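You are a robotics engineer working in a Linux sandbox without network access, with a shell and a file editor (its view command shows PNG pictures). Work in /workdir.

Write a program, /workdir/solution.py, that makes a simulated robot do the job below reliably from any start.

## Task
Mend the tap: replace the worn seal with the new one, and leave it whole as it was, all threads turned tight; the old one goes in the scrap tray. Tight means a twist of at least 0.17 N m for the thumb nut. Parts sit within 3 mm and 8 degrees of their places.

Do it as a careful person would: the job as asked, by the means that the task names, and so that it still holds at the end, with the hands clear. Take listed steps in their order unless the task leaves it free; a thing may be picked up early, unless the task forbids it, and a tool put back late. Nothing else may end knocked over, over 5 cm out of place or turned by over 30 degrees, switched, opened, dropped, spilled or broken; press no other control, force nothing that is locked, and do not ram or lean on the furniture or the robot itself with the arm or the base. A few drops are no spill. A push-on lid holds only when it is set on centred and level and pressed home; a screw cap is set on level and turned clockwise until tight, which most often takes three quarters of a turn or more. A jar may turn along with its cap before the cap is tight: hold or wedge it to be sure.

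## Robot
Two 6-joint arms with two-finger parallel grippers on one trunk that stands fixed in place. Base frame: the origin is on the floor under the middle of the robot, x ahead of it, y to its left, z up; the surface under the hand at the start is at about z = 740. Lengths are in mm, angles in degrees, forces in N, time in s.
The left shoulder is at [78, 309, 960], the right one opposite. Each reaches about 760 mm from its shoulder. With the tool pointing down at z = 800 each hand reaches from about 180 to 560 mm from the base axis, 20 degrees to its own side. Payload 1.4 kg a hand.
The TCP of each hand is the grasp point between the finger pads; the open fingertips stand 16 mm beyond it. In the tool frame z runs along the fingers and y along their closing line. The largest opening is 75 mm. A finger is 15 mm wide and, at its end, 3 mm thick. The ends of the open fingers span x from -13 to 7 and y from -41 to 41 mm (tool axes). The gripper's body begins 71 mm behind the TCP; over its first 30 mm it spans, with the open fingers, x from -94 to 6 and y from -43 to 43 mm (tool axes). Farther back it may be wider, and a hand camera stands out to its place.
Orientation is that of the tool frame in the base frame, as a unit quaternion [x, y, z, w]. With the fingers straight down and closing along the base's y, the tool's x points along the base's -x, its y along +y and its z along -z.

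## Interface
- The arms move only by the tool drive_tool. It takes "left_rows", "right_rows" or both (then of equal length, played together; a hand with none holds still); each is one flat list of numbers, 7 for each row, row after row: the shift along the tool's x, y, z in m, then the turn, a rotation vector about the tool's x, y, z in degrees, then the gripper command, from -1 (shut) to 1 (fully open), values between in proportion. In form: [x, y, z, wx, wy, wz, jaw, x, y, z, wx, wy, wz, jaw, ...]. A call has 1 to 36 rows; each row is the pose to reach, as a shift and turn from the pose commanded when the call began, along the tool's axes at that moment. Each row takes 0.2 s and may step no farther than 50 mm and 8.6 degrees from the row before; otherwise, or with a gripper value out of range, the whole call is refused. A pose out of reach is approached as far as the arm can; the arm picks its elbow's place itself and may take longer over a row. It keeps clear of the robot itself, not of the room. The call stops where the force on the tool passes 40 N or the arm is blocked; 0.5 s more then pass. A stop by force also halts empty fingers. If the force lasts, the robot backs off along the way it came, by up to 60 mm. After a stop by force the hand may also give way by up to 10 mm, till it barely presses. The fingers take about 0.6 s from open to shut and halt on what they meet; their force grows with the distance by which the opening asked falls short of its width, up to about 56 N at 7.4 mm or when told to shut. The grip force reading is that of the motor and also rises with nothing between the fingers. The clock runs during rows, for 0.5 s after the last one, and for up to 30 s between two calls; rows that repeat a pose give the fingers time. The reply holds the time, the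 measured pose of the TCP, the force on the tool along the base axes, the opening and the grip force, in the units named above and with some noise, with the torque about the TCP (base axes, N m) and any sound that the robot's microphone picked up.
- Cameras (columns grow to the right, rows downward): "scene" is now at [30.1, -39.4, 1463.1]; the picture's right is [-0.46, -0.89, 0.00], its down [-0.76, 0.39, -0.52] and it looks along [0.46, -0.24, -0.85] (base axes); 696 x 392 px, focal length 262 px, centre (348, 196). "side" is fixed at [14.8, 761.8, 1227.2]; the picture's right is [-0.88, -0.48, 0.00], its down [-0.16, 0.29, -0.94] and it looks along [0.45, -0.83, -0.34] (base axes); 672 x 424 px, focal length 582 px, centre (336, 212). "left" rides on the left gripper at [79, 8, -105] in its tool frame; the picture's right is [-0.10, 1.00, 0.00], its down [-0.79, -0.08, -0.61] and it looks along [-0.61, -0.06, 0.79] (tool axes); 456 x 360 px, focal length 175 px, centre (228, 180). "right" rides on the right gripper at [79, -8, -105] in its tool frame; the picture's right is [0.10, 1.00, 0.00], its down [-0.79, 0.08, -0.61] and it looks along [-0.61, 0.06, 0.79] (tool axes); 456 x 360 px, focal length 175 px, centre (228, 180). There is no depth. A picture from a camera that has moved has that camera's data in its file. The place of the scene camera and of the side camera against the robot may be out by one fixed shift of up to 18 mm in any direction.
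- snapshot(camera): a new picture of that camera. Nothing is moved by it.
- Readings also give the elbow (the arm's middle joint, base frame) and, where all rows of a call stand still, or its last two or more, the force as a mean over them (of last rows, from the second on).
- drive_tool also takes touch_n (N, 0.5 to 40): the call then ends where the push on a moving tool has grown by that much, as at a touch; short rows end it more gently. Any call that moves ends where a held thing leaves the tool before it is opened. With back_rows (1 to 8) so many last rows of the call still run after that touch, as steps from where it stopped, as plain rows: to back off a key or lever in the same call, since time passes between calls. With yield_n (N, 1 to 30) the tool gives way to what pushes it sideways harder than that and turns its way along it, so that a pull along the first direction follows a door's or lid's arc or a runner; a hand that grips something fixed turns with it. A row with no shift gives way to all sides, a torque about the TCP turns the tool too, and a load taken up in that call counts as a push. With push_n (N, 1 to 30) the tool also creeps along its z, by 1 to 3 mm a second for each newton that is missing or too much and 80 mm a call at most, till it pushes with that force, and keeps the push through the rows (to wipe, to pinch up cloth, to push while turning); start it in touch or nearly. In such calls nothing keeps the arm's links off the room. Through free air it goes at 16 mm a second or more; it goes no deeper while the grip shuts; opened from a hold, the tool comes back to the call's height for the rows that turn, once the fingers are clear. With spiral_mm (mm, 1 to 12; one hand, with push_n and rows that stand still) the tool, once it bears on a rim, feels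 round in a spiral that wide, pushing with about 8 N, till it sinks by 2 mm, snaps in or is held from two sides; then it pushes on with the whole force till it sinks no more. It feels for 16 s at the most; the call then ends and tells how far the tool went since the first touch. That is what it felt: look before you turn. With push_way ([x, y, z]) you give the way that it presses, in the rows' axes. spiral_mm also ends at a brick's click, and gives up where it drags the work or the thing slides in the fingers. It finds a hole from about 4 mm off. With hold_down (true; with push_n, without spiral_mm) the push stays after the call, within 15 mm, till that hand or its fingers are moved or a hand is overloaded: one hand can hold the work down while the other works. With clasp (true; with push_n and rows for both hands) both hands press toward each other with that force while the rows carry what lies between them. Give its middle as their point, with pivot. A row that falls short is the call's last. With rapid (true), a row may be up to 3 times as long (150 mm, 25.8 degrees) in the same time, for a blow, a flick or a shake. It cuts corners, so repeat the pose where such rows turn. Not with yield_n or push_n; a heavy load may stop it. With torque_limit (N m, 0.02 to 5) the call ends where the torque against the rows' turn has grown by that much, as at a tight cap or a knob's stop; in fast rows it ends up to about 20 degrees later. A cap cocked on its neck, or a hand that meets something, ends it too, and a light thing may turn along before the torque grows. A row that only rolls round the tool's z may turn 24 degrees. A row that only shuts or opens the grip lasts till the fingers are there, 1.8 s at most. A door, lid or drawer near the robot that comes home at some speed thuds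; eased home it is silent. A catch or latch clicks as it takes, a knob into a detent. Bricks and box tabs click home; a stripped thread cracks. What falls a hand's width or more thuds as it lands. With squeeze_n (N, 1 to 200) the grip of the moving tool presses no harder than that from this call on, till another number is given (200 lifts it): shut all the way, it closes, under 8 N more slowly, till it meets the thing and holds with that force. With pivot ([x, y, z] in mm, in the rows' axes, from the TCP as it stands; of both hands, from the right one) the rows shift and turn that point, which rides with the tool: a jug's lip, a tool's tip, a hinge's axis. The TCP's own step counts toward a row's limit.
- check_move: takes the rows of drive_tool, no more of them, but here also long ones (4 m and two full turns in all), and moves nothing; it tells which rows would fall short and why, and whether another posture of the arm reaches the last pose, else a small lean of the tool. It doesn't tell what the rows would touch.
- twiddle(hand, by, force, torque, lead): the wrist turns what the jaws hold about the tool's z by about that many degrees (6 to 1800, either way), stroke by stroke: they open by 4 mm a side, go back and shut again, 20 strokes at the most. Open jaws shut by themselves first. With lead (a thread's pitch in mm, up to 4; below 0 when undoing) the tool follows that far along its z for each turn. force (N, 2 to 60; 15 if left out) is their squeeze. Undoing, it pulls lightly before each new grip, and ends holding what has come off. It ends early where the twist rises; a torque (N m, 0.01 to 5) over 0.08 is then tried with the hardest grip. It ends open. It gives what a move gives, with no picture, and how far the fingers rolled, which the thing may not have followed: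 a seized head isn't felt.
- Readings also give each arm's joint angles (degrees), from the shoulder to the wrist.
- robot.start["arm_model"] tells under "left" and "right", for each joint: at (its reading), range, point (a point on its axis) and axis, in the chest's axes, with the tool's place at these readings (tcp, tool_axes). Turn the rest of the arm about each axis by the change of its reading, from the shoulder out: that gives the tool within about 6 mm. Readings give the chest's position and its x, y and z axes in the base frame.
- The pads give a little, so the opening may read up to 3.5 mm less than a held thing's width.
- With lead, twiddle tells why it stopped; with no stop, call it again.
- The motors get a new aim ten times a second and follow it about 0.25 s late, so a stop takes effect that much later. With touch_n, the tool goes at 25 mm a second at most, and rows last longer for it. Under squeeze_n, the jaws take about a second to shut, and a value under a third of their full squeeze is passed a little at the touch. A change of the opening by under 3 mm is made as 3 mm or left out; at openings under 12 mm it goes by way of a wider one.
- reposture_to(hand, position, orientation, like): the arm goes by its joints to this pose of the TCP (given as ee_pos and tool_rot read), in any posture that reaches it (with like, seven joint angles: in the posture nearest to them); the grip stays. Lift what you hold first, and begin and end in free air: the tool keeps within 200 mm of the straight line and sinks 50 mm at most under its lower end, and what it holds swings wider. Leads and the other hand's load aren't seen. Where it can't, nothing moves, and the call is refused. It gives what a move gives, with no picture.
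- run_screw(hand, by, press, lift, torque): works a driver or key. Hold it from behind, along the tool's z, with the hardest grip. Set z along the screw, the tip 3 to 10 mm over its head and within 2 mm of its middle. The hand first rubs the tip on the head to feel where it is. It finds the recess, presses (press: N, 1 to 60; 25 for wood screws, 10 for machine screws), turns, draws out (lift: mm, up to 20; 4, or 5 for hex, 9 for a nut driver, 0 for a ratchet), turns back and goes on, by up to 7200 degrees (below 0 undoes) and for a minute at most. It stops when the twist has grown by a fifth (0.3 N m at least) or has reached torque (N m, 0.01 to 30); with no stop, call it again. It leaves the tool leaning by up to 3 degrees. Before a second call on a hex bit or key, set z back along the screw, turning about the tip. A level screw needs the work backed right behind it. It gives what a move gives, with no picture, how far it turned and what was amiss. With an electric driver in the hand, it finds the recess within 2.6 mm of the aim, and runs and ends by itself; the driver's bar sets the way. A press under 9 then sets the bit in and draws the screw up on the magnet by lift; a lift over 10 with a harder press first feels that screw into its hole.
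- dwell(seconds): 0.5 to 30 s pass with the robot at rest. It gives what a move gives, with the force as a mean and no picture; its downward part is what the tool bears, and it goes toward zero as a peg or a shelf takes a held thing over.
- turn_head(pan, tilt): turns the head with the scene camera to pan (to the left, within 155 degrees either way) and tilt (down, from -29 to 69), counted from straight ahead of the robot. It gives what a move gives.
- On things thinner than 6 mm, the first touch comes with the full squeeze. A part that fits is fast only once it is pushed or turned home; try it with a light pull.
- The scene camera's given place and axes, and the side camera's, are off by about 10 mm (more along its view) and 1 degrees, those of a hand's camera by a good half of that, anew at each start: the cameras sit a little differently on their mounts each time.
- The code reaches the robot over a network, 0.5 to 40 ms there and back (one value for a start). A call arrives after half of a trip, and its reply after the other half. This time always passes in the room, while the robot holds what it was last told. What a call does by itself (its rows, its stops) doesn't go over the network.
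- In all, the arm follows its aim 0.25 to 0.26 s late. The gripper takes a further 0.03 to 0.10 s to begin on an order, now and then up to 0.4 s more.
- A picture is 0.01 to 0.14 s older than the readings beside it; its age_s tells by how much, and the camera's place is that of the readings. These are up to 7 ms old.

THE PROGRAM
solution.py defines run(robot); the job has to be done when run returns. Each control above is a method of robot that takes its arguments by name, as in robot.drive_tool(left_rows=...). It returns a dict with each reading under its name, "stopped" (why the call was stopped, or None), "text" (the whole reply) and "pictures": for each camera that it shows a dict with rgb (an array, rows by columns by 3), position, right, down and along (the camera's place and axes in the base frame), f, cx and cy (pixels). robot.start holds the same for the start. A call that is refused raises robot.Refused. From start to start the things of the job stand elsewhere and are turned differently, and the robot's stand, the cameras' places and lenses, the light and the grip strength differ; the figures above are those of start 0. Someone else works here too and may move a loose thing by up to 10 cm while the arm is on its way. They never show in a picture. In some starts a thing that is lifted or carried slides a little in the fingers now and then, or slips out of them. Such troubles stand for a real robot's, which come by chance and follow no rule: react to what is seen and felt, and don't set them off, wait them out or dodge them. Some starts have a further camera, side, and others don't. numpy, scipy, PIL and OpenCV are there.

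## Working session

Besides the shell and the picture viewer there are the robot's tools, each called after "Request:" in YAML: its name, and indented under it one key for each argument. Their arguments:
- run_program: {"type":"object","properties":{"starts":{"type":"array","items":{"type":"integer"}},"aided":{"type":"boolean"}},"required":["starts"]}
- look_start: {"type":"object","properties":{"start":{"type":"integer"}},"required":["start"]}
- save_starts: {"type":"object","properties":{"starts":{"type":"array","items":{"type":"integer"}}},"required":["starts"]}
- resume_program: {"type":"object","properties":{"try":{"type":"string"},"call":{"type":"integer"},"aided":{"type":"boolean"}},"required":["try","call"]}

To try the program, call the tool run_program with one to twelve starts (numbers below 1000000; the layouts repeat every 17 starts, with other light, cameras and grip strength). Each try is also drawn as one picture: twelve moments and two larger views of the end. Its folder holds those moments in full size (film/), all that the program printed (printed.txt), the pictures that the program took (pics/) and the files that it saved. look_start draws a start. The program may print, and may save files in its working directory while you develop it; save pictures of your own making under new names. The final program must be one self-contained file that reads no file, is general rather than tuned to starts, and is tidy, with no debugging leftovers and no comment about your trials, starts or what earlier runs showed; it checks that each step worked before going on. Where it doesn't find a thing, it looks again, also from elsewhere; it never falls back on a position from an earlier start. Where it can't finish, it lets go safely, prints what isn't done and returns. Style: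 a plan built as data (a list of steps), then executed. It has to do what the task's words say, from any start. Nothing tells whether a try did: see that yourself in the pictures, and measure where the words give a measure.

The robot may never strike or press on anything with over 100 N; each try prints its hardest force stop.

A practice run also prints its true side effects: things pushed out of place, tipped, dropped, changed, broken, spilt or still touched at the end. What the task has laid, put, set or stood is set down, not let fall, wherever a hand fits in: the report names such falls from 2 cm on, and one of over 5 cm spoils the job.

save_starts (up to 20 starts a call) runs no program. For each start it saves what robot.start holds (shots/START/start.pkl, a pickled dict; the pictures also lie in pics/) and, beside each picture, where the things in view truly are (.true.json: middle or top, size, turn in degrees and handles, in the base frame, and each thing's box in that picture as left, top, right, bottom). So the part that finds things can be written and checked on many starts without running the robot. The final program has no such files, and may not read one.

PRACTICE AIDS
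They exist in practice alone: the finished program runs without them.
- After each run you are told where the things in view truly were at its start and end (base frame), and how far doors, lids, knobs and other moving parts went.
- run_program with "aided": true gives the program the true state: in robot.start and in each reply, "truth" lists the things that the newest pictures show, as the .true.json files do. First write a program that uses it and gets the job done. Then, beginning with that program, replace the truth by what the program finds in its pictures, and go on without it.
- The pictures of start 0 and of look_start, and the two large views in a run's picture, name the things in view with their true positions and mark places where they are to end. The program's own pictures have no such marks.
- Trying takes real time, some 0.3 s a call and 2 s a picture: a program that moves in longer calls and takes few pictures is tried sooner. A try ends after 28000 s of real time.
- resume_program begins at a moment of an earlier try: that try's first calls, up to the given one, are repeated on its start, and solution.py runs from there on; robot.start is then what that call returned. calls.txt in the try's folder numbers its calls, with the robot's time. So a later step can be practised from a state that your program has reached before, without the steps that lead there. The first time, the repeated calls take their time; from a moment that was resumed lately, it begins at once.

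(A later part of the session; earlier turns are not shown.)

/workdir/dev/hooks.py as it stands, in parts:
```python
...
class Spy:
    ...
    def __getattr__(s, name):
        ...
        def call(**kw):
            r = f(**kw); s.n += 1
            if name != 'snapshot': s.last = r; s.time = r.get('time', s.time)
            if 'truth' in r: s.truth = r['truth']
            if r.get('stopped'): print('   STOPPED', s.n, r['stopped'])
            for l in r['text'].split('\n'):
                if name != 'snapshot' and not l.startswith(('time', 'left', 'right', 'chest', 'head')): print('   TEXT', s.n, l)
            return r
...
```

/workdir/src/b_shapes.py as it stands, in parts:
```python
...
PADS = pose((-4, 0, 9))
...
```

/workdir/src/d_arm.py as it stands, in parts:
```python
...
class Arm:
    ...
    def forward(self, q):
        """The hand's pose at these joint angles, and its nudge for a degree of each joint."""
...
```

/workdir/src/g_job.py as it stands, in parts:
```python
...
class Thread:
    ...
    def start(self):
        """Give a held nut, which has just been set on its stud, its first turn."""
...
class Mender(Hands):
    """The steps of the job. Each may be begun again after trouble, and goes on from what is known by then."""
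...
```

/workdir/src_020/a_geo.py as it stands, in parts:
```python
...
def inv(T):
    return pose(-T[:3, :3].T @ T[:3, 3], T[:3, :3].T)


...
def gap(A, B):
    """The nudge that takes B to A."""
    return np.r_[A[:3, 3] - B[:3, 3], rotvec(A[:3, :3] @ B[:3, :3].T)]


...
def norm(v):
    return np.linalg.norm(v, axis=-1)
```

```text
                                                                                                                                                                                                                                                                                                                                                                                                                                                                                                                                                                                                                                                                                                                                                                                                                                                                                                                                                                                                                                                                                                                                                                                                                                                                                                                                                                                                                                                                                                                                                                                                                                                                                                                                                                                                                                                                                                                                                                                                                                                                                                                                            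                                                                                                                                                                                                                                                                                                                                                                                                                                                      .

start 41: the program ran to its end; ended at 1179 s after 641 calls; force stops 0; side effects: none; picture: runs/022_start41/film.png
truly, at the start (base frame, mm): new seal middle [441.0, 214.0, 758.0], turned -37.0 degrees; valve body middle [416.0, -16.0, 819.0], turned -90.0 degrees; nozzle flange middle [422.0, 0.0, 865.0], turned -90.0 degrees; thumb nut middle [422.0, 46.0, 853.0], turned -90.0 degrees; thumb nut middle [422.0, -46.0, 853.0], turned -90.0 degrees; tap scrap top [422.0, -265.0, 756.0], turned -90.0 degrees; scrap tray middle [422.0, -265.0, 766.0], turned -90.0 degrees; tap stand middle [422.0, 0.0, 804.0], turned -90.0 degrees; green parts board middle [422.0, 0.0, 746.0], turned -90.0 degrees; blue work t-shirt middle [605.0, 567.0, 784.0], its own corners (two of the hem, then the upper outer ends) [[700.0, 577.0, 745.0], [595.0, 548.0, 742.0], [685.0, 697.0, 752.0], [675.0, 508.0, 741.0]], the middle of its top edge [494.0, 600.0, 745.0], 12% lying open
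truly, at the end (base frame, mm): new seal middle [422.0, 0.0, 804.0], turned -49.0 degrees; valve body middle [417.0, -17.0, 819.0], turned -90.0 degrees; nozzle flange middle [422.0, 1.0, 865.0], turned -91.0 degrees; thumb nut middle [422.0, 46.0, 853.0], turned -117.0 degrees; thumb nut middle [422.0, -46.0, 853.0], turned -24.0 degrees; worn seal middle [421.0, -266.0, 762.0], turned -140.0 degrees; tap scrap top [422.0, -265.0, 756.0], turned -90.0 degrees; scrap tray middle [422.0, -265.0, 766.0], turned -90.0 degrees; blue work t-shirt middle [605.0, 567.0, 784.0], its own corners (two of the hem, then the upper outer ends) [[700.0, 577.0, 745.0], [595.0, 548.0, 742.0], [685.0, 697.0, 752.0], [675.0, 508.0, 741.0]], the middle of its top edge [494.0, 600.0, 745.0], 12% lying open; tap stand middle [422.0, 0.0, 804.0], turned -90.0 degrees
                                                                                                                                                                                                                                                                                                                                                                                                                                                                                                                                                                                                                                                                                                                                                                                                                                                                                                                                                                                                                                                                                                                                                                                                                                                                                                                                                                                                                                                                                                                                                                                                   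                                                                                                                                                                                                                                                                                                                                                                                                                                                                                                                                                                                                                                                                                                                                                                                                                                                                                                                                                                                               .

start 42: the program ran to its end; ended at 877 s after 530 calls; force stops 1, the hardest at 40 N; side effects: tap stand is still touched; tap seat is still touched; picture: runs/022_start42/film.png
truly, at the start (base frame, mm): new seal middle [418.0, 232.0, 758.0], turned 6.0 degrees; valve body middle [516.0, 34.0, 819.0], turned -90.0 degrees; nozzle flange middle [522.0, 50.0, 865.0], turned -90.0 degrees; thumb nut middle [522.0, 96.0, 853.0], turned -90.0 degrees; thumb nut middle [522.0, 4.0, 853.0], turned -90.0 degrees; tap scrap top [522.0, -215.0, 756.0], turned -90.0 degrees; scrap tray middle [522.0, -215.0, 766.0], turned -90.0 degrees; tap stand middle [522.0, 50.0, 804.0], turned -90.0 degrees; green parts board middle [522.0, 50.0, 746.0], turned -90.0 degrees
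truly, at the end (base frame, mm): new seal middle [523.0, 50.0, 804.0], turned -62.0 degrees; valve body middle [519.0, 327.0, 769.0], turned 0.0 degrees; nozzle flange middle [581.0, 212.0, 781.0], turned -90.0 degrees; thumb nut middle [482.0, 186.0, 760.0], turned -95.0 degrees; thumb nut middle [435.0, -128.0, 760.0], turned -51.0 degrees; worn seal middle [520.0, -215.0, 762.0], turned -97.0 degrees; tap scrap top [522.0, -215.0, 756.0], turned -90.0 degrees; tap stand middle [522.0, 50.0, 804.0], turned -90.0 degrees; green parts board middle [522.0, 50.0, 746.0], turned -90.0 degrees; scrap tray middle [522.0, -215.0, 766.0], turned -90.0 degrees; tap leaflet middle [824.0, -28.0, 873.0], turned -87.0 degrees
                                                                                                                                                                                                                                                                                                                                                                                                                                                                                                                                                                                                                                                                                                                                                                                                                                                                                                                                                                                                                                                                                                                                                                                                                                                                                                                                                                                                                                                                                                                                                                                                                                                                                                                                        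                                                                                                                                                                                                                                                                                                                                                                                                                                                                                                                                                                                                                                                                                                                                                                                                                                                          .

start 43: the program ran to its end; ended at 1803 s after 1223 calls; force stops 0; side effects: tap nut2 is still touched; picture: runs/022_start43/film.png
truly, at the start (base frame, mm): new seal middle [565.0, 325.0, 758.0], turned 73.0 degrees; valve body middle [516.0, 84.0, 819.0], turned -90.0 degrees; nozzle flange middle [522.0, 100.0, 865.0], turned -90.0 degrees; thumb nut middle [522.0, 146.0, 853.0], turned -90.0 degrees; thumb nut middle [522.0, 54.0, 853.0], turned -90.0 degrees; tap scrap top [522.0, -165.0, 756.0], turned -90.0 degrees; tap stand middle [522.0, 100.0, 804.0], turned -90.0 degrees; green parts board middle [522.0, 100.0, 746.0], turned -90.0 degrees; scrap tray middle [522.0, -165.0, 766.0], turned -90.0 degrees
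truly, at the end (base frame, mm): new seal middle [522.0, 100.0, 804.0], turned 13.0 degrees; valve body middle [517.0, 84.0, 819.0], turned -90.0 degrees; nozzle flange middle [523.0, 101.0, 865.0], turned -90.0 degrees; thumb nut middle [522.0, 146.0, 853.0], turned -119.0 degrees; thumb nut middle [522.0, 54.0, 857.0], turned 97.0 degrees; worn seal middle [519.0, -166.0, 762.0], turned -98.0 degrees; tap scrap top [522.0, -165.0, 756.0], turned -90.0 degrees; tap stand middle [522.0, 100.0, 804.0], turned -90.0 degrees; green parts board middle [522.0, 100.0, 746.0], turned -90.0 degrees; scrap tray middle [522.0, -165.0, 766.0], turned -90.0 degrees; tap leaflet middle [799.0, 94.0, 873.0], turned -88.0 degrees
                                                                                                                                                                                                                                                                                                                                                                                                                                                                                                                                                                                                                                                                                                                                                                                                                                                                                                                                                                                                                                                                                                                                                                                                                                                                                                                                                                                                                                                                                                                                                                                                                                                                                                                                        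                                                                                                                                                                                                                                                                                                                                                                                                                                                                                                                                                                                                                                                                                                                                                                                                                                                          .

start 45: the program ran to its end; ended at 1133 s after 593 calls; force stops 0; side effects: none; picture: runs/022_start45/film.png
truly, at the start (base frame, mm): new seal middle [424.0, 202.0, 758.0], turned -169.0 degrees; valve body middle [416.0, 34.0, 819.0], turned -90.0 degrees; nozzle flange middle [422.0, 50.0, 865.0], turned -90.0 degrees; thumb nut middle [422.0, 96.0, 853.0], turned -90.0 degrees; thumb nut middle [422.0, 4.0, 853.0], turned -90.0 degrees; tap scrap top [422.0, -215.0, 756.0], turned -90.0 degrees; tap stand middle [422.0, 50.0, 804.0], turned -90.0 degrees; green parts board middle [422.0, 50.0, 746.0], turned -90.0 degrees; scrap tray middle [422.0, -215.0, 766.0], turned -90.0 degrees; tap leaflet middle [722.0, 86.0, 873.0], turned -76.0 degrees
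truly, at the end (base frame, mm): new seal middle [422.0, 50.0, 804.0], turned 157.0 degrees; valve body middle [416.0, 34.0, 819.0], turned -90.0 degrees; nozzle flange middle [423.0, 49.0, 865.0], turned -90.0 degrees; thumb nut middle [422.0, 96.0, 853.0], turned -112.0 degrees; thumb nut middle [422.0, 4.0, 853.0], turned -113.0 degrees; worn seal middle [421.0, -215.0, 762.0], turned -121.0 degrees; tap scrap top [422.0, -215.0, 756.0], turned -90.0 degrees; scrap tray middle [422.0, -215.0, 766.0], turned -90.0 degrees; tap stand middle [422.0, 50.0, 804.0], turned -90.0 degrees; green parts board middle [422.0, 50.0, 746.0], turned -90.0 degrees; blue work t-shirt middle [605.0, 617.0, 784.0], its own corners (two of the hem, then the upper outer ends) [[700.0, 627.0, 745.0], [595.0, 598.0, 742.0], [685.0, 747.0, 752.0], [675.0, 558.0, 741.0]], the middle of its top edge [494.0, 650.0, 745.0], 12% lying open
                                                                                                                                                                                                                                                                                                                                                                                                                                                                                                                                                                                                                                                                                                                                                                                                                                                                                                                                                                                                                                                                                                                                                                                                                                                                                                                                                                                                                                                                                                                             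                                                                                                                                                                                                                                                                                                                                                                                                                                                                                                                                                                                                                                                                                                                                                                                                                                                                                                                                                                                                                                                                     .

start 50: the program ran to its end; ended at 1240 s after 711 calls; force stops 0; side effects: none; picture: runs/022_start50/film.png
truly, at the start (base frame, mm): new seal middle [453.0, 295.0, 758.0], turned 57.0 degrees; valve body middle [416.0, 84.0, 819.0], turned -90.0 degrees; nozzle flange middle [422.0, 100.0, 865.0], turned -90.0 degrees; thumb nut middle [422.0, 146.0, 853.0], turned -90.0 degrees; thumb nut middle [422.0, 54.0, 853.0], turned -90.0 degrees; tap scrap top [422.0, -165.0, 756.0], turned -90.0 degrees; scrap tray middle [422.0, -165.0, 766.0], turned -90.0 degrees; tap stand middle [422.0, 100.0, 804.0], turned -90.0 degrees; green parts board middle [422.0, 100.0, 746.0], turned -90.0 degrees
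truly, at the end (base frame, mm): new seal middle [421.0, 101.0, 804.0], turned 12.0 degrees; valve body middle [416.0, 85.0, 819.0], turned -90.0 degrees; nozzle flange middle [422.0, 101.0, 865.0], turned -89.0 degrees; thumb nut middle [421.0, 147.0, 853.0], turned -36.0 degrees; thumb nut middle [422.0, 55.0, 853.0], turned -26.0 degrees; worn seal middle [430.0, -166.0, 762.0], turned -120.0 degrees; tap scrap top [422.0, -165.0, 756.0], turned -90.0 degrees; scrap tray middle [422.0, -165.0, 766.0], turned -90.0 degrees; tap stand middle [421.0, 101.0, 804.0], turned -90.0 degrees; green parts board middle [422.0, 100.0, 746.0], turned -90.0 degrees
                                                                                                                                                                                                                                                                                                                                                                                                                                                                                                                                                                                                                                                                                                                                                                                                                                                                                                                                                                                                                                                                                                                                                                                                                                                                                                                                                                                                                                                                                                                                                                                                                                                                                                                                                                                                      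                                                                                                                                                                                                                                                                                                                                                                                                                                                                                                                                                                                                                                                                                                                                                                                            .

start 36: the program ran to its end; ended at 852 s after 533 calls; force stops 0; side effects: tap seat is still touched; picture: runs/022_start36/film.png
truly, at the start (base frame, mm): new seal middle [510.0, 184.0, 758.0], turned 136.0 degrees; valve body middle [466.0, -66.0, 819.0], turned -90.0 degrees; nozzle flange middle [472.0, -50.0, 865.0], turned -90.0 degrees; thumb nut middle [472.0, -4.0, 853.0], turned -90.0 degrees; thumb nut middle [472.0, -96.0, 853.0], turned -90.0 degrees; tap scrap top [472.0, -315.0, 756.0], turned -90.0 degrees; scrap tray middle [472.0, -315.0, 766.0], turned -90.0 degrees; tap stand middle [472.0, -50.0, 804.0], turned -90.0 degrees; green parts board middle [472.0, -50.0, 746.0], turned -90.0 degrees
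truly, at the end (base frame, mm): new seal middle [472.0, -50.0, 804.0], turned 111.0 degrees; valve body middle [489.0, 93.0, 769.0], turned 0.0 degrees; nozzle flange middle [517.0, -200.0, 781.0], turned 180.0 degrees; thumb nut middle [380.0, 129.0, 760.0], turned -45.0 degrees; thumb nut middle [383.0, -227.0, 760.0], turned -150.0 degrees; tap stand middle [472.0, -50.0, 804.0], turned -90.0 degrees; green parts board middle [472.0, -50.0, 746.0], turned -90.0 degrees; scrap tray middle [472.0, -315.0, 766.0], turned -90.0 degrees; tap leaflet middle [781.0, -145.0, 873.0], turned -109.0 degrees; blue work t-shirt middle [655.0, 517.0, 784.0], its own corners (two of the hem, then the upper outer ends) [[750.0, 527.0, 745.0], [645.0, 498.0, 742.0], [735.0, 647.0, 752.0], [725.0, 458.0, 741.0]], the middle of its top edge [544.0, 550.0, 745.0], 12% lying open
                                                                                                                                                                                                                                                                                                                                                                                                                                                                                                                                                                                                                                                                                                                                                                                                                                                                                                                                                                                                                                                                                                                                                                                                                                                                                                                                                                                                                                                                                                                                                                                 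                                                                                                                                                                                                                                                                                                                                                                                                                                                                                                                                                                                                                                                                                                                                                                                                                                                                                                                                                                                                                 .

start 38: the program ran to its end; ended at 1100 s after 581 calls; force stops 0; side effects: none; picture: runs/022_start38/film.png
truly, at the start (base frame, mm): new seal middle [496.0, 292.0, 758.0], turned -136.0 degrees; valve body middle [466.0, 84.0, 819.0], turned -90.0 degrees; nozzle flange middle [472.0, 100.0, 865.0], turned -90.0 degrees; thumb nut middle [472.0, 146.0, 853.0], turned -90.0 degrees; thumb nut middle [472.0, 54.0, 853.0], turned -90.0 degrees; tap scrap top [472.0, -165.0, 756.0], turned -90.0 degrees; tap stand middle [472.0, 100.0, 804.0], turned -90.0 degrees; green parts board middle [472.0, 100.0, 746.0], turned -90.0 degrees; scrap tray middle [472.0, -165.0, 766.0], turned -90.0 degrees; tap leaflet middle [740.0, 169.0, 873.0], turned -91.0 degrees
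truly, at the end (base frame, mm): new seal middle [471.0, 100.0, 804.0], turned 138.0 degrees; valve body middle [466.0, 84.0, 819.0], turned -90.0 degrees; nozzle flange middle [472.0, 100.0, 865.0], turned -90.0 degrees; thumb nut middle [472.0, 146.0, 853.0], turned -114.0 degrees; thumb nut middle [471.0, 54.0, 853.0], turned -31.0 degrees; worn seal middle [472.0, -166.0, 762.0], turned -144.0 degrees; tap scrap top [472.0, -165.0, 756.0], turned -90.0 degrees; scrap tray middle [472.0, -165.0, 766.0], turned -90.0 degrees; tap stand middle [471.0, 100.0, 804.0], turned -90.0 degrees; green parts board middle [472.0, 100.0, 746.0], turned -90.0 degrees
                                                                                                                                                                                                                                                                                                                                                                                                                                                                                                                                                                                                                                                                                                                                                                                                                                                                                                                                                                                                                                                                                                                                                                                                                                                                                                                                                                                                                                                                                                                                                                                                                                                                                                                                                                                                    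                                                                                                                                                                                                                                                                                                                                                                                                                                                                                                                                                                                                                                                                                                                                                                                              .

start 44: the program ran to its end; ended at 1031 s after 588 calls; force stops 0; side effects: none; picture: runs/022_start44/film.png
truly, at the start (base frame, mm): new seal middle [449.0, 273.0, 758.0], turned -24.0 degrees; valve body middle [516.0, 34.0, 819.0], turned -90.0 degrees; nozzle flange middle [522.0, 50.0, 865.0], turned -90.0 degrees; thumb nut middle [522.0, 96.0, 853.0], turned -90.0 degrees; thumb nut middle [522.0, 4.0, 853.0], turned -90.0 degrees; tap scrap top [522.0, -215.0, 756.0], turned -90.0 degrees; tap stand middle [522.0, 50.0, 804.0], turned -90.0 degrees; green parts board middle [522.0, 50.0, 746.0], turned -90.0 degrees; scrap tray middle [522.0, -215.0, 766.0], turned -90.0 degrees
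truly, at the end (base frame, mm): new seal middle [521.0, 51.0, 804.0], turned -78.0 degrees; valve body middle [516.0, 35.0, 819.0], turned -89.0 degrees; nozzle flange middle [522.0, 52.0, 865.0], turned -89.0 degrees; thumb nut middle [520.0, 97.0, 853.0], turned -114.0 degrees; thumb nut middle [476.0, -49.0, 762.0], turned -7.0 degrees; worn seal middle [521.0, -217.0, 762.0], turned -110.0 degrees; tap scrap top [522.0, -215.0, 756.0], turned -90.0 degrees; tap stand middle [521.0, 51.0, 804.0], turned -89.0 degrees; green parts board middle [522.0, 50.0, 746.0], turned -90.0 degrees; scrap tray middle [522.0, -215.0, 766.0], turned -90.0 degrees; tap leaflet middle [817.0, 65.0, 873.0], turned -97.0 degrees
                                                                                                                                                                                                                                                                                                                                                                                                                                                                                                                                                                                                                                                                                                                                                                                                                                                                                                                                                                                                                                                                                                                                                                                                                                                                                                                                                                                                                                                                                                                                                                                                                                                                                                                                          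                                                                                                                                                                                                                                                                                                                                                                                                                                                                                                                                                                                                                                                                                                                                                                                                                                                        .

start 46: the program ran to its end; ended at 1188 s after 688 calls; force stops 0; side effects: none; picture: runs/022_start46/film.png
truly, at the start (base frame, mm): new seal middle [329.0, 276.0, 758.0], turned -150.0 degrees; valve body middle [416.0, 34.0, 819.0], turned -90.0 degrees; nozzle flange middle [422.0, 50.0, 865.0], turned -90.0 degrees; thumb nut middle [422.0, 96.0, 853.0], turned -90.0 degrees; thumb nut middle [422.0, 4.0, 853.0], turned -90.0 degrees; tap scrap top [422.0, -215.0, 756.0], turned -90.0 degrees; tap stand middle [422.0, 50.0, 804.0], turned -90.0 degrees; green parts board middle [422.0, 50.0, 746.0], turned -90.0 degrees; scrap tray middle [422.0, -215.0, 766.0], turned -90.0 degrees
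truly, at the end (base frame, mm): new seal middle [422.0, 50.0, 804.0], turned 165.0 degrees; valve body middle [417.0, 34.0, 819.0], turned -90.0 degrees; nozzle flange middle [422.0, 51.0, 865.0], turned -89.0 degrees; thumb nut middle [421.0, 96.0, 853.0], turned -114.0 degrees; thumb nut middle [422.0, 4.0, 853.0], turned -116.0 degrees; worn seal middle [421.0, -216.0, 762.0], turned -136.0 degrees; tap scrap top [422.0, -215.0, 756.0], turned -90.0 degrees; scrap tray middle [422.0, -215.0, 766.0], turned -90.0 degrees; tap stand middle [422.0, 50.0, 804.0], turned -90.0 degrees; green parts board middle [422.0, 50.0, 746.0], turned -90.0 degrees; blue work t-shirt middle [605.0, 617.0, 784.0], its own corners (two of the hem, then the upper outer ends) [[700.0, 627.0, 745.0], [595.0, 598.0, 742.0], [685.0, 747.0, 752.0], [675.0, 558.0, 741.0]], the middle of its top edge [494.0, 650.0, 745.0], 12% lying open
                                                                                                                                                                                                                                                                                                                                                                                                                                                                                                                                                                                                                                                                                                                                                                                                                                                                                                                                                                                                                                                                                                                                                                                                                                                                                                                                                                                                                                                                                                                             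                                                                                                                                                                                                                                                                                                                                                                                                                                                                                                                                                                                                                                                                                                                                                                                                                                                                                                                                                                                                                                                                     .
```

```bash
cd /workdir && cat > dev/sum.sh <<'EOF'
#!/bin/bash
# sum.sh NNN : troubles, dips and times per start
for d in /workdir/runs/$1_start*; do echo "== $(basename $d) $(grep END $d/printed.txt | cut -c1-40) dips: $(awk '/=====/{if(n)printf "%d ",n; n=0} /DIP/{n++} END{if(n)printf "%d",n}' $d/printed.txt)"; grep -n -E "STOPPED|TEXT|^(survey|unscrew|take_off|scrap|mount|screw|stand_clear|check|Not done|\w*Error|Trouble|Lost)" $d/printed.txt | cut -c1-${2:-130} | head -${3:-9}; done
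EOF
chmod +x dev/sum.sh; dev/sum.sh 022
```

```text
== 022_start34 [500 813s] END real 1569 dips: 6
342:   STOPPED 301 stopped in row 3 (right hand): the arm was blocked (hand on something outside); the commanded pose is now the m
343:   TEXT 301 stops so far: 1
344:   TEXT 301 stopped in row 3 (right hand): the arm was blocked (hand on something outside); the commanded pose is now the meas
345:mount new seal: the right hand was stopped: stopped in row 3 (right hand): the arm was blocked (hand on something outside); th
346:   TEXT 302 stops so far: 1
348:   TEXT 303 stops so far: 1
350:   TEXT 304 stops so far: 1
355:   TEXT 306 stops so far: 1
359:   TEXT 308 stops so far: 1
== 022_start35 [732 1277s] END real 2389 dips: 1 3 2 1 8 
== 022_start36 [533 852s] END real 1599 dips: 5
365:   STOPPED 331 stopped in row 7 (left hand): the arm was blocked; the commanded pose is now the measured one
366:   TEXT 331 stops so far: 1
367:   TEXT 331 stopped in row 7 (left hand): the arm was blocked; the commanded pose is now the measured one
368:mount new seal: the left hand was stopped: stopped in row 7 (left hand): the arm was blocked; the commanded pose is now the me
369:   TEXT 332 stops so far: 1
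371:   TEXT 333 stops so far: 1
377:   TEXT 335 stops so far: 1
383:   TEXT 337 stops so far: 1
385:   TEXT 338 stops so far: 1
== 022_start37 [665 1220s] END real 2360 dips: 3 1 1 1 3 
333:   STOPPED 289 stopped in row 4 (left hand): the arm was blocked; the commanded pose is now the measured one
334:   TEXT 289 stops so far: 1
335:   TEXT 289 stopped in row 4 (left hand): the arm was blocked; the commanded pose is now the measured one
336:mount new seal: the left hand was stopped: stopped in row 4 (left hand): the arm was blocked; the commanded pose is now the me
337:   TEXT 290 stops so far: 1
339:   TEXT 291 stops so far: 1
341:   TEXT 292 stops so far: 1
345:   TEXT 294 stops so far: 1
351:   TEXT 296 stops so far: 1
== 022_start38 [581 1100s] END real 2127 dips: 1 4 1 1 1 
== 022_start41 [641 1179s] END real 2203 dips: 1 7 1 1 2 
== 022_start42 [530 877s] END real 1563 dips: 5
384:   STOPPED 337 stopped in row 3 (left hand): the arm was blocked; the commanded pose is now the measured one
385:   TEXT 337 stops so far: 1
386:   TEXT 337 stopped in row 3 (left hand): the arm was blocked; the commanded pose is now the measured one
387:mount new seal: the left hand was stopped: stopped in row 3 (left hand): the arm was blocked; the commanded pose is now the me
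388:   TEXT 338 stops so far: 1
390:   TEXT 339 stops so far: 1
392:   TEXT 340 stops so far: 1
396:   TEXT 342 stops so far: 1
400:   TEXT 344 stops so far: 1
== 022_start43 [1223 1803s] END real 3327 dips: 1 1 1 1 38
309:scrap worn seal: the fingers missed the worn seal
410:mount new seal: the new seal does not come free
487:mount body: the body is not where it was
530:mount body: the body is nowhere to be seen
572:mount body: the body is nowhere to be seen
895:screw right nut: the right nut does not go on
1062:screw right nut: the right nut does not go on
1247:screw right nut: the right nut does not go on
1406:SystemError: too long
== 022_start44 [588 1031s] END real 1857 dips: 1 3 3 1 
191:   STOPPED 177 stopped in row 7 (right hand): the held thing left the tool; the commanded pose is now the measured one
192:   TEXT 177 stopped in row 7 (right hand): the held thing left the tool; the commanded pose is now the measured one
193:unscrew right nut: the right hand was stopped: stopped in row 7 (right hand): the held thing left the tool; the commanded pose
616:screw right nut: the right nut is not where it was
628:screw right nut: the right nut is not where it was
640:screw right nut: the right nut is not where it was
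652:screw right nut: the right nut is not where it was
664:screw right nut: the right nut is not where it was
== 022_start45 [593 1134s] END real 2278 dips: 1 2 1 1 3 
== 022_start46 [688 1188s] END real 2212 dips: 1 4 1 4 8 
== 022_start50 [711 1240s] END real 2494 dips: 1 1 5 1 8 
45:unscrew left nut: the left nut is not where it was
```

```bash
cd /workdir && sed -i "s/if name != 'snapshot' and not l.startswith(('time', 'left', 'right', 'chest', 'head'))/if name != 'snapshot' and not l.startswith(('time', 'left', 'right', 'chest', 'head', 'stop'))/" dev/hooks.py && sed -i 's/STOPPED|TEXT|/TEXT [0-9]+ [^s]|/' dev/sum.sh && dev/sum.sh 022 110 | grep -A6 -E "start(34|36|37|42)"; awk '/===== 6/{f=1} f' runs/022_start34/printed.txt | grep -v "stops so far" | cut -c1-140 | sed -n '24,75p'
```

```text
== 022_start34 [500 813s] END real 1569 dips: 6
345:mount new seal: the right hand was stopped: stopped in row 3 (right hand): the arm was blocked (hand on so
443:mount new seal: the right hand was stopped: stopped in row 4 (right hand): the arm was blocked; the comman
549:mount new seal: the right hand was stopped: stopped in row 4 (right hand): the arm was blocked (hand on so
645:mount new seal: the right hand was stopped: stopped in row 4 (right hand): the arm was blocked (hand on so
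740:mount new seal: the right hand was stopped: stopped in row 3 (right hand): the arm was blocked (hand on so
== 022_start35 [732 1277s] END real 2389 dips: 1 3 2 1 8 
== 022_start36 [533 852s] END real 1599 dips: 5
368:mount new seal: the left hand was stopped: stopped in row 7 (left hand): the arm was blocked; the commande
481:mount new seal: the right hand was stopped: stopped in row 3 (right hand): the arm was blocked (hand on so
577:mount new seal: the right hand was stopped: stopped in row 3 (right hand): the arm was blocked; the comman
675:mount new seal: the right hand was stopped: stopped in row 3 (right hand): the arm was blocked (hand on so
769:mount new seal: the right hand was stopped: stopped in row 3 (right hand): the arm was blocked; the comman
== 022_start37 [665 1220s] END real 2360 dips: 3 1 1 1 3 
336:mount new seal: the left hand was stopped: stopped in row 4 (left hand): the arm was blocked; the commande
437:mount new seal: the left hand was stopped: stopped in row 4 (left hand): the arm was blocked; the commande
== 022_start38 [581 1100s] END real 2127 dips: 1 4 1 1 1 
== 022_start41 [641 1179s] END real 2203 dips: 1 7 1 1 2 
== 022_start42 [530 877s] END real 1563 dips: 5
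387:mount new seal: the left hand was stopped: stopped in row 3 (left hand): the arm was blocked; the commande
492:mount new seal: the left hand was stopped: stopped in row 3 (left hand): the arm was blocked; the commande
587:mount new seal: the left hand was stopped: stopped in row 4 (left hand): the arm was blocked; the commande
679:mount new seal: the left hand was stopped: stopped in row 4 (left hand): the arm was blocked; the commande
771:mount new seal: the left hand was stopped: stopped in row 6 (left hand): the force on the tool passed its 
== 022_start43 [1223 1803s] END real 3327 dips: 1 1 1 1 38
[278 536s]    new seal [-113.6  169.3   22.5] [-0.  -0.1  0. ] moved [ 0. -0. -0.] score 0.81 true-est [ 1.6 -0.3 -0.5] yaw 171 tilt 0
[279 539s]    move r [-115.  168.  127.] miss [ 0.5  0.6 -1.5 -0.1  0.   0.1] F [ 0.3  0.2 -3.3] load 0
[280 543s]    move r [-0. -2. 77.] miss [-0.2 -3.7 -5.  -0.1  0.3 -0. ] F [1.1 0.8 1.7] load 0
[281 543s] look#54 r jump [ 3.9 -2.8  2.7] [(1.0, 92), (0.89, 366)] stand [ 0.1 -0.3  0.1]
[281 543s]    new seal [ 4.2 -6.8 60.1] [-0.1 -0.1  5.9] moved [-0.  -0.  -0.1] score 0.93 true-est [-0.1 -0.2 -0.1] yaw 177 tilt 1
[284 546s]    settle True 3 from [ 2.9 -7.2  7.5] to [-0.1 -0.1  2.4 -1.  -0.1  1.4]
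[285 546s] look#55 r jump [-0.5  0.3 -0.3] [(1.0, 91), (0.89, 384)] stand [-0.1 -0.3  0.1]
[285 546s]    new seal [ 0.7  0.7 54.7] [-0.8 -0.5  7.6] moved [ 0.  0. -0.] score 0.88 true-est [0.3 0.2 0.4] yaw 178 tilt 1
[286 548s]    settle True 1 from [-0.4  0.3  2.1] to [-0.1  0.1  2.1 -1.1 -0.3  1.9]
[287 549s]    DIP 12.2 [-1.9 -1.1 -7.1 -0.4  0.8  0. ] F [-0.3  0.3  4. ]
[288 549s] look#56 r jump [ 0.  -0.   0.3] [(1.0, 87), (0.91, 394)] stand [-0.2 -0.2  0.1]
[288 549s]    new seal [-1.  -0.7 47.8] [-1.2  0.1  8.1] moved [ 0. -0. -0.] score 0.95 true-est [-0.   0.5  0.2] yaw 179 tilt 2
[289 550s]    move r [-1. -2. 63.] miss [-0.7 -0.4  0.3 -0.3 -0.4  0.7] F [ 9.8  5.1 -0.2] load 0
[290 552s]    move r [-1. -2. 59.] miss [-0.4 -0.2  4.2 -0.2 -0.3  0.5] F [-2.  -0.9  4.4] load 0.0
[291 554s]    move r [-1. -2. 59.] miss [-0.7 -0.4  3.5 -0.2 -0.2  0.5] F [-5.1 -2.2  7.9] load -3.0
[292 555s]    move r [-1. -2. 59.] miss [-0.9 -0.7  2.9 -0.3 -0.1  0.4] F [-4.7 -3.3 10.3] load -6.0
[293 556s]    move r [-1. -2. 59.] miss [-0.6 -0.4  1.6 -0.3  0.   0.2] F [-8.1 -4.4 13.8] load -9.0
[294 557s]    move r [-1. -2. 59.] miss [-0.9 -0.7  1.  -0.4  0.1  0.2] F [-5.8 -2.5 17.2] load -12.0
[295 558s]    move r [-1. -2. 59.] miss [-1.  -1.   0.4 -0.5  0.2  0.1] F [-4.7 -1.7 20.7] load -15.0
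[296 560s]    move r [-1. -2. 59.] miss [-1.1 -1.2 -0.2 -0.7  0.4  0. ] F [-4.4 -1.9 24. ] load -18.0
[297 561s]    move r [-1. -2. 59.] miss [-1.5 -1.8 -1.1 -0.8  0.6 -0.1] F [-2.4  0.3 19.7] load -21.0
[298 562s]    move r [-1. -2. 59.] miss [-3.5 -3.3 -4.  -1.1  1.  -0.2] F [-1.2  0.5 23.8] load -24.0
[299 564s]    move r [-1. -2. 59.] miss [-4.7 -3.9 -6.9 -1.4  1.3 -0.1] F [-0.8  0.2 26.7] load -27.0
[300 566s]    move r [-1. -2. 59.] miss [-6.  -4.8 -9.6 -1.8  1.9 -0.1] F [-2.7  0.1 28.6] load -30.0
   STOPPED 301 stopped in row 3 (right hand): the arm was blocked (hand on something outside); the commanded pose is now the measured one
   TEXT 301 stopped in row 3 (right hand): the arm was blocked (hand on something outside); the commanded pose is now the measured one
mount new seal: the right hand was stopped: stopped in row 3 (right hand): the arm was blocked (hand on something outside); the commanded po
[302 572s]    move r [ -1.  -3. 133.] miss [ -5.3  -3.  -11.   -1.    1.8   0. ] F [-0.2 -0.6 -3.7] load 0
[303 573s]    move r [ -1.  -3. 133.] miss [-2.9 -1.6 -4.5 -0.5  0.9  0. ] F [ 0.3 -0.7 -3.9] load 2
[304 575s]    move r [ -1.  -3. 137.] miss [-5.  -2.8 -8.8 -0.8  1.4  0. ] F [-0.2 -0.6 -3.8] load 0
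[305 575s] look#57 r jump [-1.1  0.5  0.7] [(1.0, 99), (0.89, 393)] stand [-0.1 -0.2  0.1]
[305 575s]    new seal [ -7.   -4.2 114. ] [-1.4  2.1  6. ] moved [0.1 0.  0.1] score 0.63 true-est [0.8 0.1 0. ] yaw 178 tilt 3
[305 575s]    new seal [ -6.7  -3.7 114.2] [ 2.3 -0.3  5.9] moved [0.4 0.6 0.2] score 0.92 true-est [ 0.7 -0.1 -0.2] yaw 178 tilt 3
[306 579s]    move r [ -91. -121.   35.] miss [ 1.2 -1.2  1.4 -0.5 -0.2 -0.2] F [-1.5  0.7  2.7] load 0
[307 579s] look#58 r jump [1.5 1.2 1.2] [(0.99, 88), (0.96, 213)] stand [-0.1 -0.1  0.1]
[307 579s]    new seal [ -87.2 -120.    22.7] [ -0.   -0.5 -32.8] moved [0.1 0.  0.1] score 0.94 true-est [1.2 1.  0.3] yaw 139 tilt 0
[308 581s]    move r [ -91. -121.   19.] miss [ 1.4  0.4  0.1  0.2 -0.1 -0.2] F [0.5 1.5 2.8] load 0
[309 582s]    move r [ -91. -121.   12.] miss [ 2.   0.6  2.7  0.2 -0.2 -0.2] F [0.6 2.2 4.5] load 0.0
[311 584s]    grip 52 51.5 0.1 shift [0.  0.1 0. ]
[312 585s]    move r [ -89. -120.   30.] miss [ 0.9  0.4  0.   0.  -0.   0. ] F [ 0.4  0.6 -3.4] load 0.0
[313 585s] look#59 r jump [ 0.5 -0.3 -0.6] [(0.99, 86), (0.98, 164)] stand [-0.2 -0.   0.2]
[313 585s]    new seal [ -88.5 -120.1   -0.1] [  0.   -0.  -32.8] moved [-0.5 -0.7 -0.1] score 0.92 true-est [1.5 1.1 0.1] yaw 139 tilt 0
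[313 585s] RECOVERED the right hand was stopped: stopped in row 3 (right hand): the arm was blocked (hand on something outside); the command
[313 585s] PLAN new seal ('right', 'yaw', 21, 'tilt', 20, 'goal', array([-0.15, -0.01, 46.  ]), -8, 'hand yaw', 46)
[314 587s]    move r [ -88. -120.   39.] miss [ 0.5  0.2 -0.9 -0.1  0.2 -0. ] F [-0.1 -0.8 -3.8] load 0.0
[315 588s]    move r [ -89. -120.   39.] miss [ 1.  -0.1  1.5  0.1 -0.3 -0.1] F [ 6.9  1.4 -2.4] load 0.0
[316 588s] look#60 r jump [-0.1  0.6  0.3] [(0.95, 100), (0.99, 221)] stand [-0.2  0.1  0.2]
[316 588s]    new seal [ -88.4 -120.1   -0.3] [  0.   -0.  -32.8] moved [ 0.  -0.  -0.1] score 0.89 true-est [1.4 1.1 0.3] yaw 139 tilt 0
[317 590s]    move r [ -89. -120.   25.] miss [-0.9 -0.2  0.4  0.1  0.  -0. ] F [ 0.6 -1.2  3.2] load 0.0
[318 590s] look#61 r jump [-0.4 -0.3 -0.3] [(1.0, 84), (0.94, 184)] stand [-0.2  0.1  0.2]
[318 590s]    new seal [ -88.4 -120.1   -0.3] [  0.   -0.  -32.8] moved [ 0. -0.  0.] score 0.94 true-est [1.4 1.1 0.3] yaw 139 tilt 0
[319 591s]    move r [ -89. -120.   19.] miss [ 0.6  0.1 -0.1  0.2 -0.2 -0.1] F [ 0.7 -0.2  3.6] load 0.0
```

```bash
cd /workdir && for s in 41 38; do echo == $s; awk '/===== 10/{f=1} f' runs/022_start$s/printed.txt | grep -v "   back" | cut -c1-140 | tail -22 | head -19; done
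```

```text
== 41
[617 1121s]    stroke [ 0.6  0.6  0.1  0.7  0.2 -0.4] 23.8 23.0 Tz 0.09 z 94.8 yaw -15
[619 1128s]    stroke [ 1.4  0.6  1.   0.6 -0.2 -0.1] 23.4 21.9 Tz 0.06 z 94.5 yaw -15
[621 1134s]    stroke [ 1.4  0.6  1.2  0.4  0.  -0.3] 23.4 22.0 Tz 0.08 z 94.3 yaw -15
[623 1137s] look#121 r jump [ 0.   0.3 -0.2] [(1.0, 83), (0.98, 241)] stand [-0.5 -0.7  0.2]
[623 1137s]    right nut [ -0.4 -46.7  94.1] [ 0.  -0.   0.2] moved [-0.1  0.   0.1] score 0.98 true-est [ 0.4  0.7 -1.1] yaw 268 tilt 0
[624 1141s]    stroke [ 0.4  0.8  0.9  0.7 -0.1 -0.1] 23.8 22.4 Tz 0.1 z 94.1 yaw -15
[626 1147s]    stroke [ 0.3  0.9  0.1  0.5 -0.1  0.5] 23.8 21.9 Tz 0.2 z 93.9 yaw -15
[628 1153s]    stroke [ 0.9  0.7  1.2 -0.2 -0.3  1. ] 24.1 25.1 Tz 0.29 z 93.6 yaw -15
[630 1159s]    stroke [-1.7  1.1  0.4  0.1  0.1  1.3] 24.1 22.4 Tz 0.32 z 93.4 yaw -15
[632 1165s]    stroke [ 1.   0.6  0.   0.1 -0.1  1.1] 23.8 22.7 Tz 0.27 z 93.1 yaw -15
[634 1168s] look#122 r jump [ 0.4 -0.1  0.1] [(1.0, 85), (0.98, 241)] stand [-0.5 -0.7  0.2]
[634 1168s]    right nut [ -0.4 -46.6  93.5] [-0.  -0.   0.2] moved [-0.   0.1  0.5] score 0.96 true-est [ 0.4  0.6 -0.5] yaw 70 tilt 0
[635 1170s]    stroke [ 0.4  0.5  0.2  0.1 -0.3  2.4] 23.8 59.8 Tz 0.5 z 93.5 yaw 67.5
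[637 1172s]    grip 34.0 33.8 0.1 shift [-0.2  0.  -0.3]
[638 1172s] look#123 r jump [-0.4 -0.4 -0.1] [(1.0, 91), (0.96, 256)] stand [-0.5 -0.7  0.2]
[638 1172s]    right nut [ -0.4 -46.7  93.5] [-0.  -0.   0.2] moved [-0.   0.   0.1] score 0.9 true-est [ 0.4  0.7 -0.5] yaw 66 tilt 0
[639 1174s]    move r [ -0. -47. 141.] miss [ 0.9  0.6 -0.   0.  -0.   0. ] F [ 0.3  1.1 -4.1] load 0.0
[639 1174s] ===== 11 stand_clear None real 2199
[640 1175s]    move l [-130.  385.  219.] miss [-0.3 -0.6  0.7 -0.  -0.2 -0.5] F [-3.1 -2.4 -3.5] load 0.0
== 38
[557 1036s]    stroke [ 2.9  1.   0.6  0.6 -0.3 -0.4] 23.8 22.3 Tz 0.12 z 95.1 yaw -15
[559 1043s]    stroke [ 4.   0.9  1.8  0.5 -0.6 -0.4] 23.8 21.9 Tz 0.14 z 94.9 yaw -15
[561 1050s]    stroke [ 3.1  0.8  1.2  0.7 -1.  -0. ] 23.8 21.7 Tz 0.12 z 94.6 yaw -15
[563 1056s]    stroke [ 2.3  1.2  0.4  0.5 -0.3 -0. ] 23.8 22.8 Tz 0.12 z 94.4 yaw -15
[565 1060s] look#107 r jump [-0.2 -0.4 -0.1] [(1.0, 85), (0.95, 236)] stand [-0.8 -1.5 -0.1]
[565 1060s]    right nut [ -0.9 -47.5  94. ] [-0.  -0.  -0.1] moved [-0.  -0.  -0.1] score 0.92 true-est [-0.1  1.5 -1. ] yaw -87 tilt 0
[566 1064s]    stroke [ 4.5  0.4  2.   0.6 -1.  -0.7] 23.8 21.6 Tz 0.14 z 94.0 yaw -15
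[568 1071s]    stroke [ 1.9  1.   0.4  0.6 -0.3 -0.1] 23.8 21.6 Tz 0.12 z 93.8 yaw -15
[570 1078s]    stroke [ 4.5  0.7  0.4  0.2 -0.5  0.6] 23.8 21.3 Tz 0.35 z 93.5 yaw -15
[572 1085s]    stroke [ 4.6  0.6  2.1  0.3 -0.9  0.9] 23.8 20.5 Tz 0.34 z 93.3 yaw -15
[574 1088s] look#108 r jump [ 0.2 -0.4 -0.1] [(1.0, 85), (0.95, 238)] stand [-0.8 -1.5 -0.1]
[574 1088s]    right nut [ -0.7 -47.5  93.5] [-0.   0.  -0.1] moved [0.1 0.  0.4] score 0.98 true-est [-0.3  1.5 -0.5] yaw 64 tilt 0
[575 1090s]    stroke [ 0.9 -0.3 -0.2 -0.1  0.   1.9] 23.4 57.8 Tz 0.55 z 93.5 yaw 67.5
[577 1092s]    grip 34.0 34.3 0.1 shift [-0.1 -0.  -0.4]
[578 1092s] look#109 r jump [-0.5  0.   0.5] [(1.0, 93), (0.92, 258)] stand [-0.8 -1.5 -0.1]
[578 1092s]    right nut [ -0.8 -47.5  93.5] [-0.   0.  -0.1] moved [ 0.1 -0.   0.1] score 0.98 true-est [-0.2  1.5 -0.5] yaw 59 tilt 0
[579 1094s]    move r [ -1. -48. 142.] miss [-0.2 -0.2 -2.9 -0.3  0.3 -0. ] F [ 1.3  1.2 -3.8] load 0.0
[579 1094s] ===== 11 stand_clear None real 2123
[580 1096s]    move l [-196.  284.  219.] miss [ 0.5 -0.3  1.5 -0.3 -0.2  0.1] F [-4.5 -1.5 -2.9] load 0.0
```

```bash
cd /workdir/dev && cat > t13.py <<'EOF'
from load import *
class R:
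    def __init__(s, start): s.start = start
for k in sys.argv[1:]:
    raw = pickle.load(open(f'/workdir/runs/022_start{k}/raw.pkl', 'rb'))
    m = Mender(R(pickle.load(open(f"/workdir/shots/{int(k) % 17}/start.pkl", 'rb'))))
    rows = [r for r in raw if r['load'] < -14]; first = True
    for i, r in enumerate(rows[:40]):
        if i + 1 == len(rows) or rows[i + 1]['n'] != r['n'] + 1:
            arm = getattr(m, r['side']); d = gap(arm.forward(r['cmds'][-1])[0] @ inv(PADS), arm.forward(r['q'])[0] @ inv(PADS))
            print(k, r['n'], r['load'], 'dist', norm(d[:3]).round(1), 'ang', norm(d[3:]).round(1), 'dq', (r['cmds'][-1] - r['q']).round(1), 'F', r['force'])
EOF
python3 t13.py 34 36 37 42 35 38 41 43 44 45 46 50; for s in 35 38 45 46; do awk '/===== 6/{f=1} /===== 7/{f=0} f' ../runs/022_start$s/printed.txt | grep "load -" | awk '{printf "%s ", $0}' | sed -E 's/\[[0-9]+ [0-9]+s\] +move . \[[^]]*\] miss \[ *([-0-9.]+) +([-0-9.]+) +([-0-9.]+)[^]]*\] F \[ *[-0-9.]+ +[-0-9.]+ +([-0-9.]+) *\] load ([-0-9.]+)/\5:z\3,F\4/g'; echo; done
```

```text
34 300 -30.0 dist 122.9 ang 19.9 dq [-0.5  9.8  5.2  4.7  1.9  0.3] F [-2.7  0.1 28.6]
34 349 -27.0 dist 103.2 ang 16.8 dq [-0.4  8.   4.2  4.6  0.9 -0.8] F [-2.9  0.8 26.4]
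34 403 -27.0 dist 102.6 ang 16.2 dq [-0.   8.1  4.5  3.4  1.5  0.5] F [-2.8 -0.1 25.9]
34 452 -27.0 dist 104.7 ang 17.1 dq [-0.5  8.2  4.3  4.8  0.7 -0.8] F [-0.4  1.4 26.8]
34 499 -30.0 dist 110.7 ang 17.5 dq [-0.4  9.1  4.5  3.8  3.1 -0.7] F [-2.2  0.  28.9]
36 330 -30.0 dist 132.3 ang 21.6 dq [-0.9  9.1  5.3  7.   0.7  0.7] F [ 0.1 -2.6 23.2]
36 388 -33.0 dist 115.4 ang 18.8 dq [-0.1  8.6  5.1  5.1  1.5  0.4] F [-3.4 -2.2 27.3]
36 436 -33.0 dist 113.8 ang 18.7 dq [-0.4  8.8  4.6  5.2  1.2  0.5] F [-2.2 -0.5 29. ]
36 485 -30.0 dist 103.3 ang 16.3 dq [-0.4  8.7  3.5  4.   1.  -0.6] F [-2.6 -0.9 26.8]
36 532 -30.0 dist 105.8 ang 17.1 dq [-0.5  8.4  4.   4.6  2.8 -0.6] F [-3.6  0.1 27.4]
37 288 -30.0 dist 116.6 ang 19.3 dq [-0.7  9.1  5.   5.   2.4 -0.6] F [-2.1 -1.4 27.2]
37 338 -30.0 dist 108.9 ang 18.6 dq [-0.7  8.7  4.1  5.7  0.6  0.6] F [-2.2 -1.1 27.7]
37 385 -33.0 dist 119.0 ang 19.5 dq [-0.1  9.4  5.1  5.1  1.5 -0.6] F [ 1.5 -1.9 30.1]
42 336 -33.0 dist 131.2 ang 20.5 dq [-0.6  9.9  5.1  5.6  3.  -1.1] F [-1.2 -1.  26.7]
42 389 -33.0 dist 116.0 ang 18.4 dq [-0.2  8.7  4.4  5.1  2.6 -0.1] F [-4.3  1.  25.9]
42 436 -30.0 dist 110.7 ang 16.8 dq [-0.1  8.2  4.8  3.8  2.3 -0.7] F [-5.   2.2 25.2]
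42 482 -30.0 dist 116.9 ang 18.2 dq [-0.1  8.1  5.7  4.4  2.3 -0.7] F [ 3.5 -2.  27.5]
42 529 -27.0 dist 95.5 ang 14.9 dq [-0.6  7.2  3.7  3.8  2.2  0.4] F [-0.5 -1.8 21.8]
35 342 -33.0 dist 129.4 ang 21.4 dq [ 0.1  9.4  6.5  5.4  2.5 -0.5] F [ 2.3 -0.5 31.2]
38 305 -39.0 dist 119.8 ang 20.9 dq [ 0.4  9.4  5.4  6.2  1.6 -0.6] F [ 2.8 -0.6 27.6]
41 287 -33.0 dist 138.5 ang 23.8 dq [0.2 9.7 6.7 7.4 1.9 0.5] F [ 3.3 -1.5 31.3]
43 449 -39.0 dist 140.0 ang 24.0 dq [-0.2  9.7  5.5  8.6  3.3 -0.5] F [-2.8  1.  26.4]
44 331 -39.0 dist 142.6 ang 24.6 dq [ 0.   9.5  6.   9.   2.4 -0.6] F [ 2.6 -3.4 25.8]
45 292 -39.0 dist 139.5 ang 25.1 dq [-0.5  9.8  6.5  8.7  1.8  0.4] F [-0.2 -2.  31.9]
46 295 -30.0 dist 110.9 ang 18.0 dq [0.5 9.5 5.1 3.3 0.7 1.1] F [ 0.   1.4 30.5]
50 338 -36.0 dist 131.0 ang 23.8 dq [-0.6  9.2  6.1  8.4  1.9 -0.5] F [ 1.8 -2.7 32.6]
-3.0:z2.9,F5. -6.0:z2.1,F5.8 -9.0:z-0.7,F12.7 -12.0:z-1.2,F16.4 -15.0:z-2.3,F19.2 -18.0:z-2.9,F19.9 -21.0:z-3.8,F18.4 -24.0:z-4.6,F22. -27.0:z-7.,F25. -30.0:z-11.5,F27.9 -33.0:z-12.5,F31.2 
-3.0:z3.9,F7.5 -6.0:z3.5,F9.5 -9.0:z2.2,F12.6 -12.0:z1.9,F15.4 -15.0:z1.4,F16.5 -18.0:z1.1,F21.1 -21.0:z-0.5,F21.9 -24.0:z-2.8,F24.8 -27.0:z-2.2,F22.3 -30.0:z-1.3,F21.7 -33.0:z-2.9,F24.8 -36.0:z-7.5,F26.6 -39.0:z-10.,F27.6 
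-3.0:z2.5,F8. -6.0:z1.4,F10. -9.0:z0.4,F14.1 -12.0:z-0.3,F14.1 -15.0:z-0.9,F17.5 -18.0:z-1.5,F16.6 -21.0:z-2.3,F23.3 -24.0:z-4.3,F20.7 -27.0:z-9.1,F28.1 -30.0:z-5.8,F24.5 -33.0:z-8.6,F27.2 -36.0:z-10.4,F28.9 -39.0:z-11.2,F31.9 
-3.0:z3.8,F10.3 -6.0:z3.5,F12.9 -9.0:z3.2,F16.1 -12.0:z1.,F20.7 -15.0:z0.6,F24.1 -18.0:z-4.1,F26.3 -21.0:z-1.3,F21.8 -24.0:z-6.5,F26.3 -27.0:z-8.2,F29.2 -30.0:z-8.6,F30.5 
```

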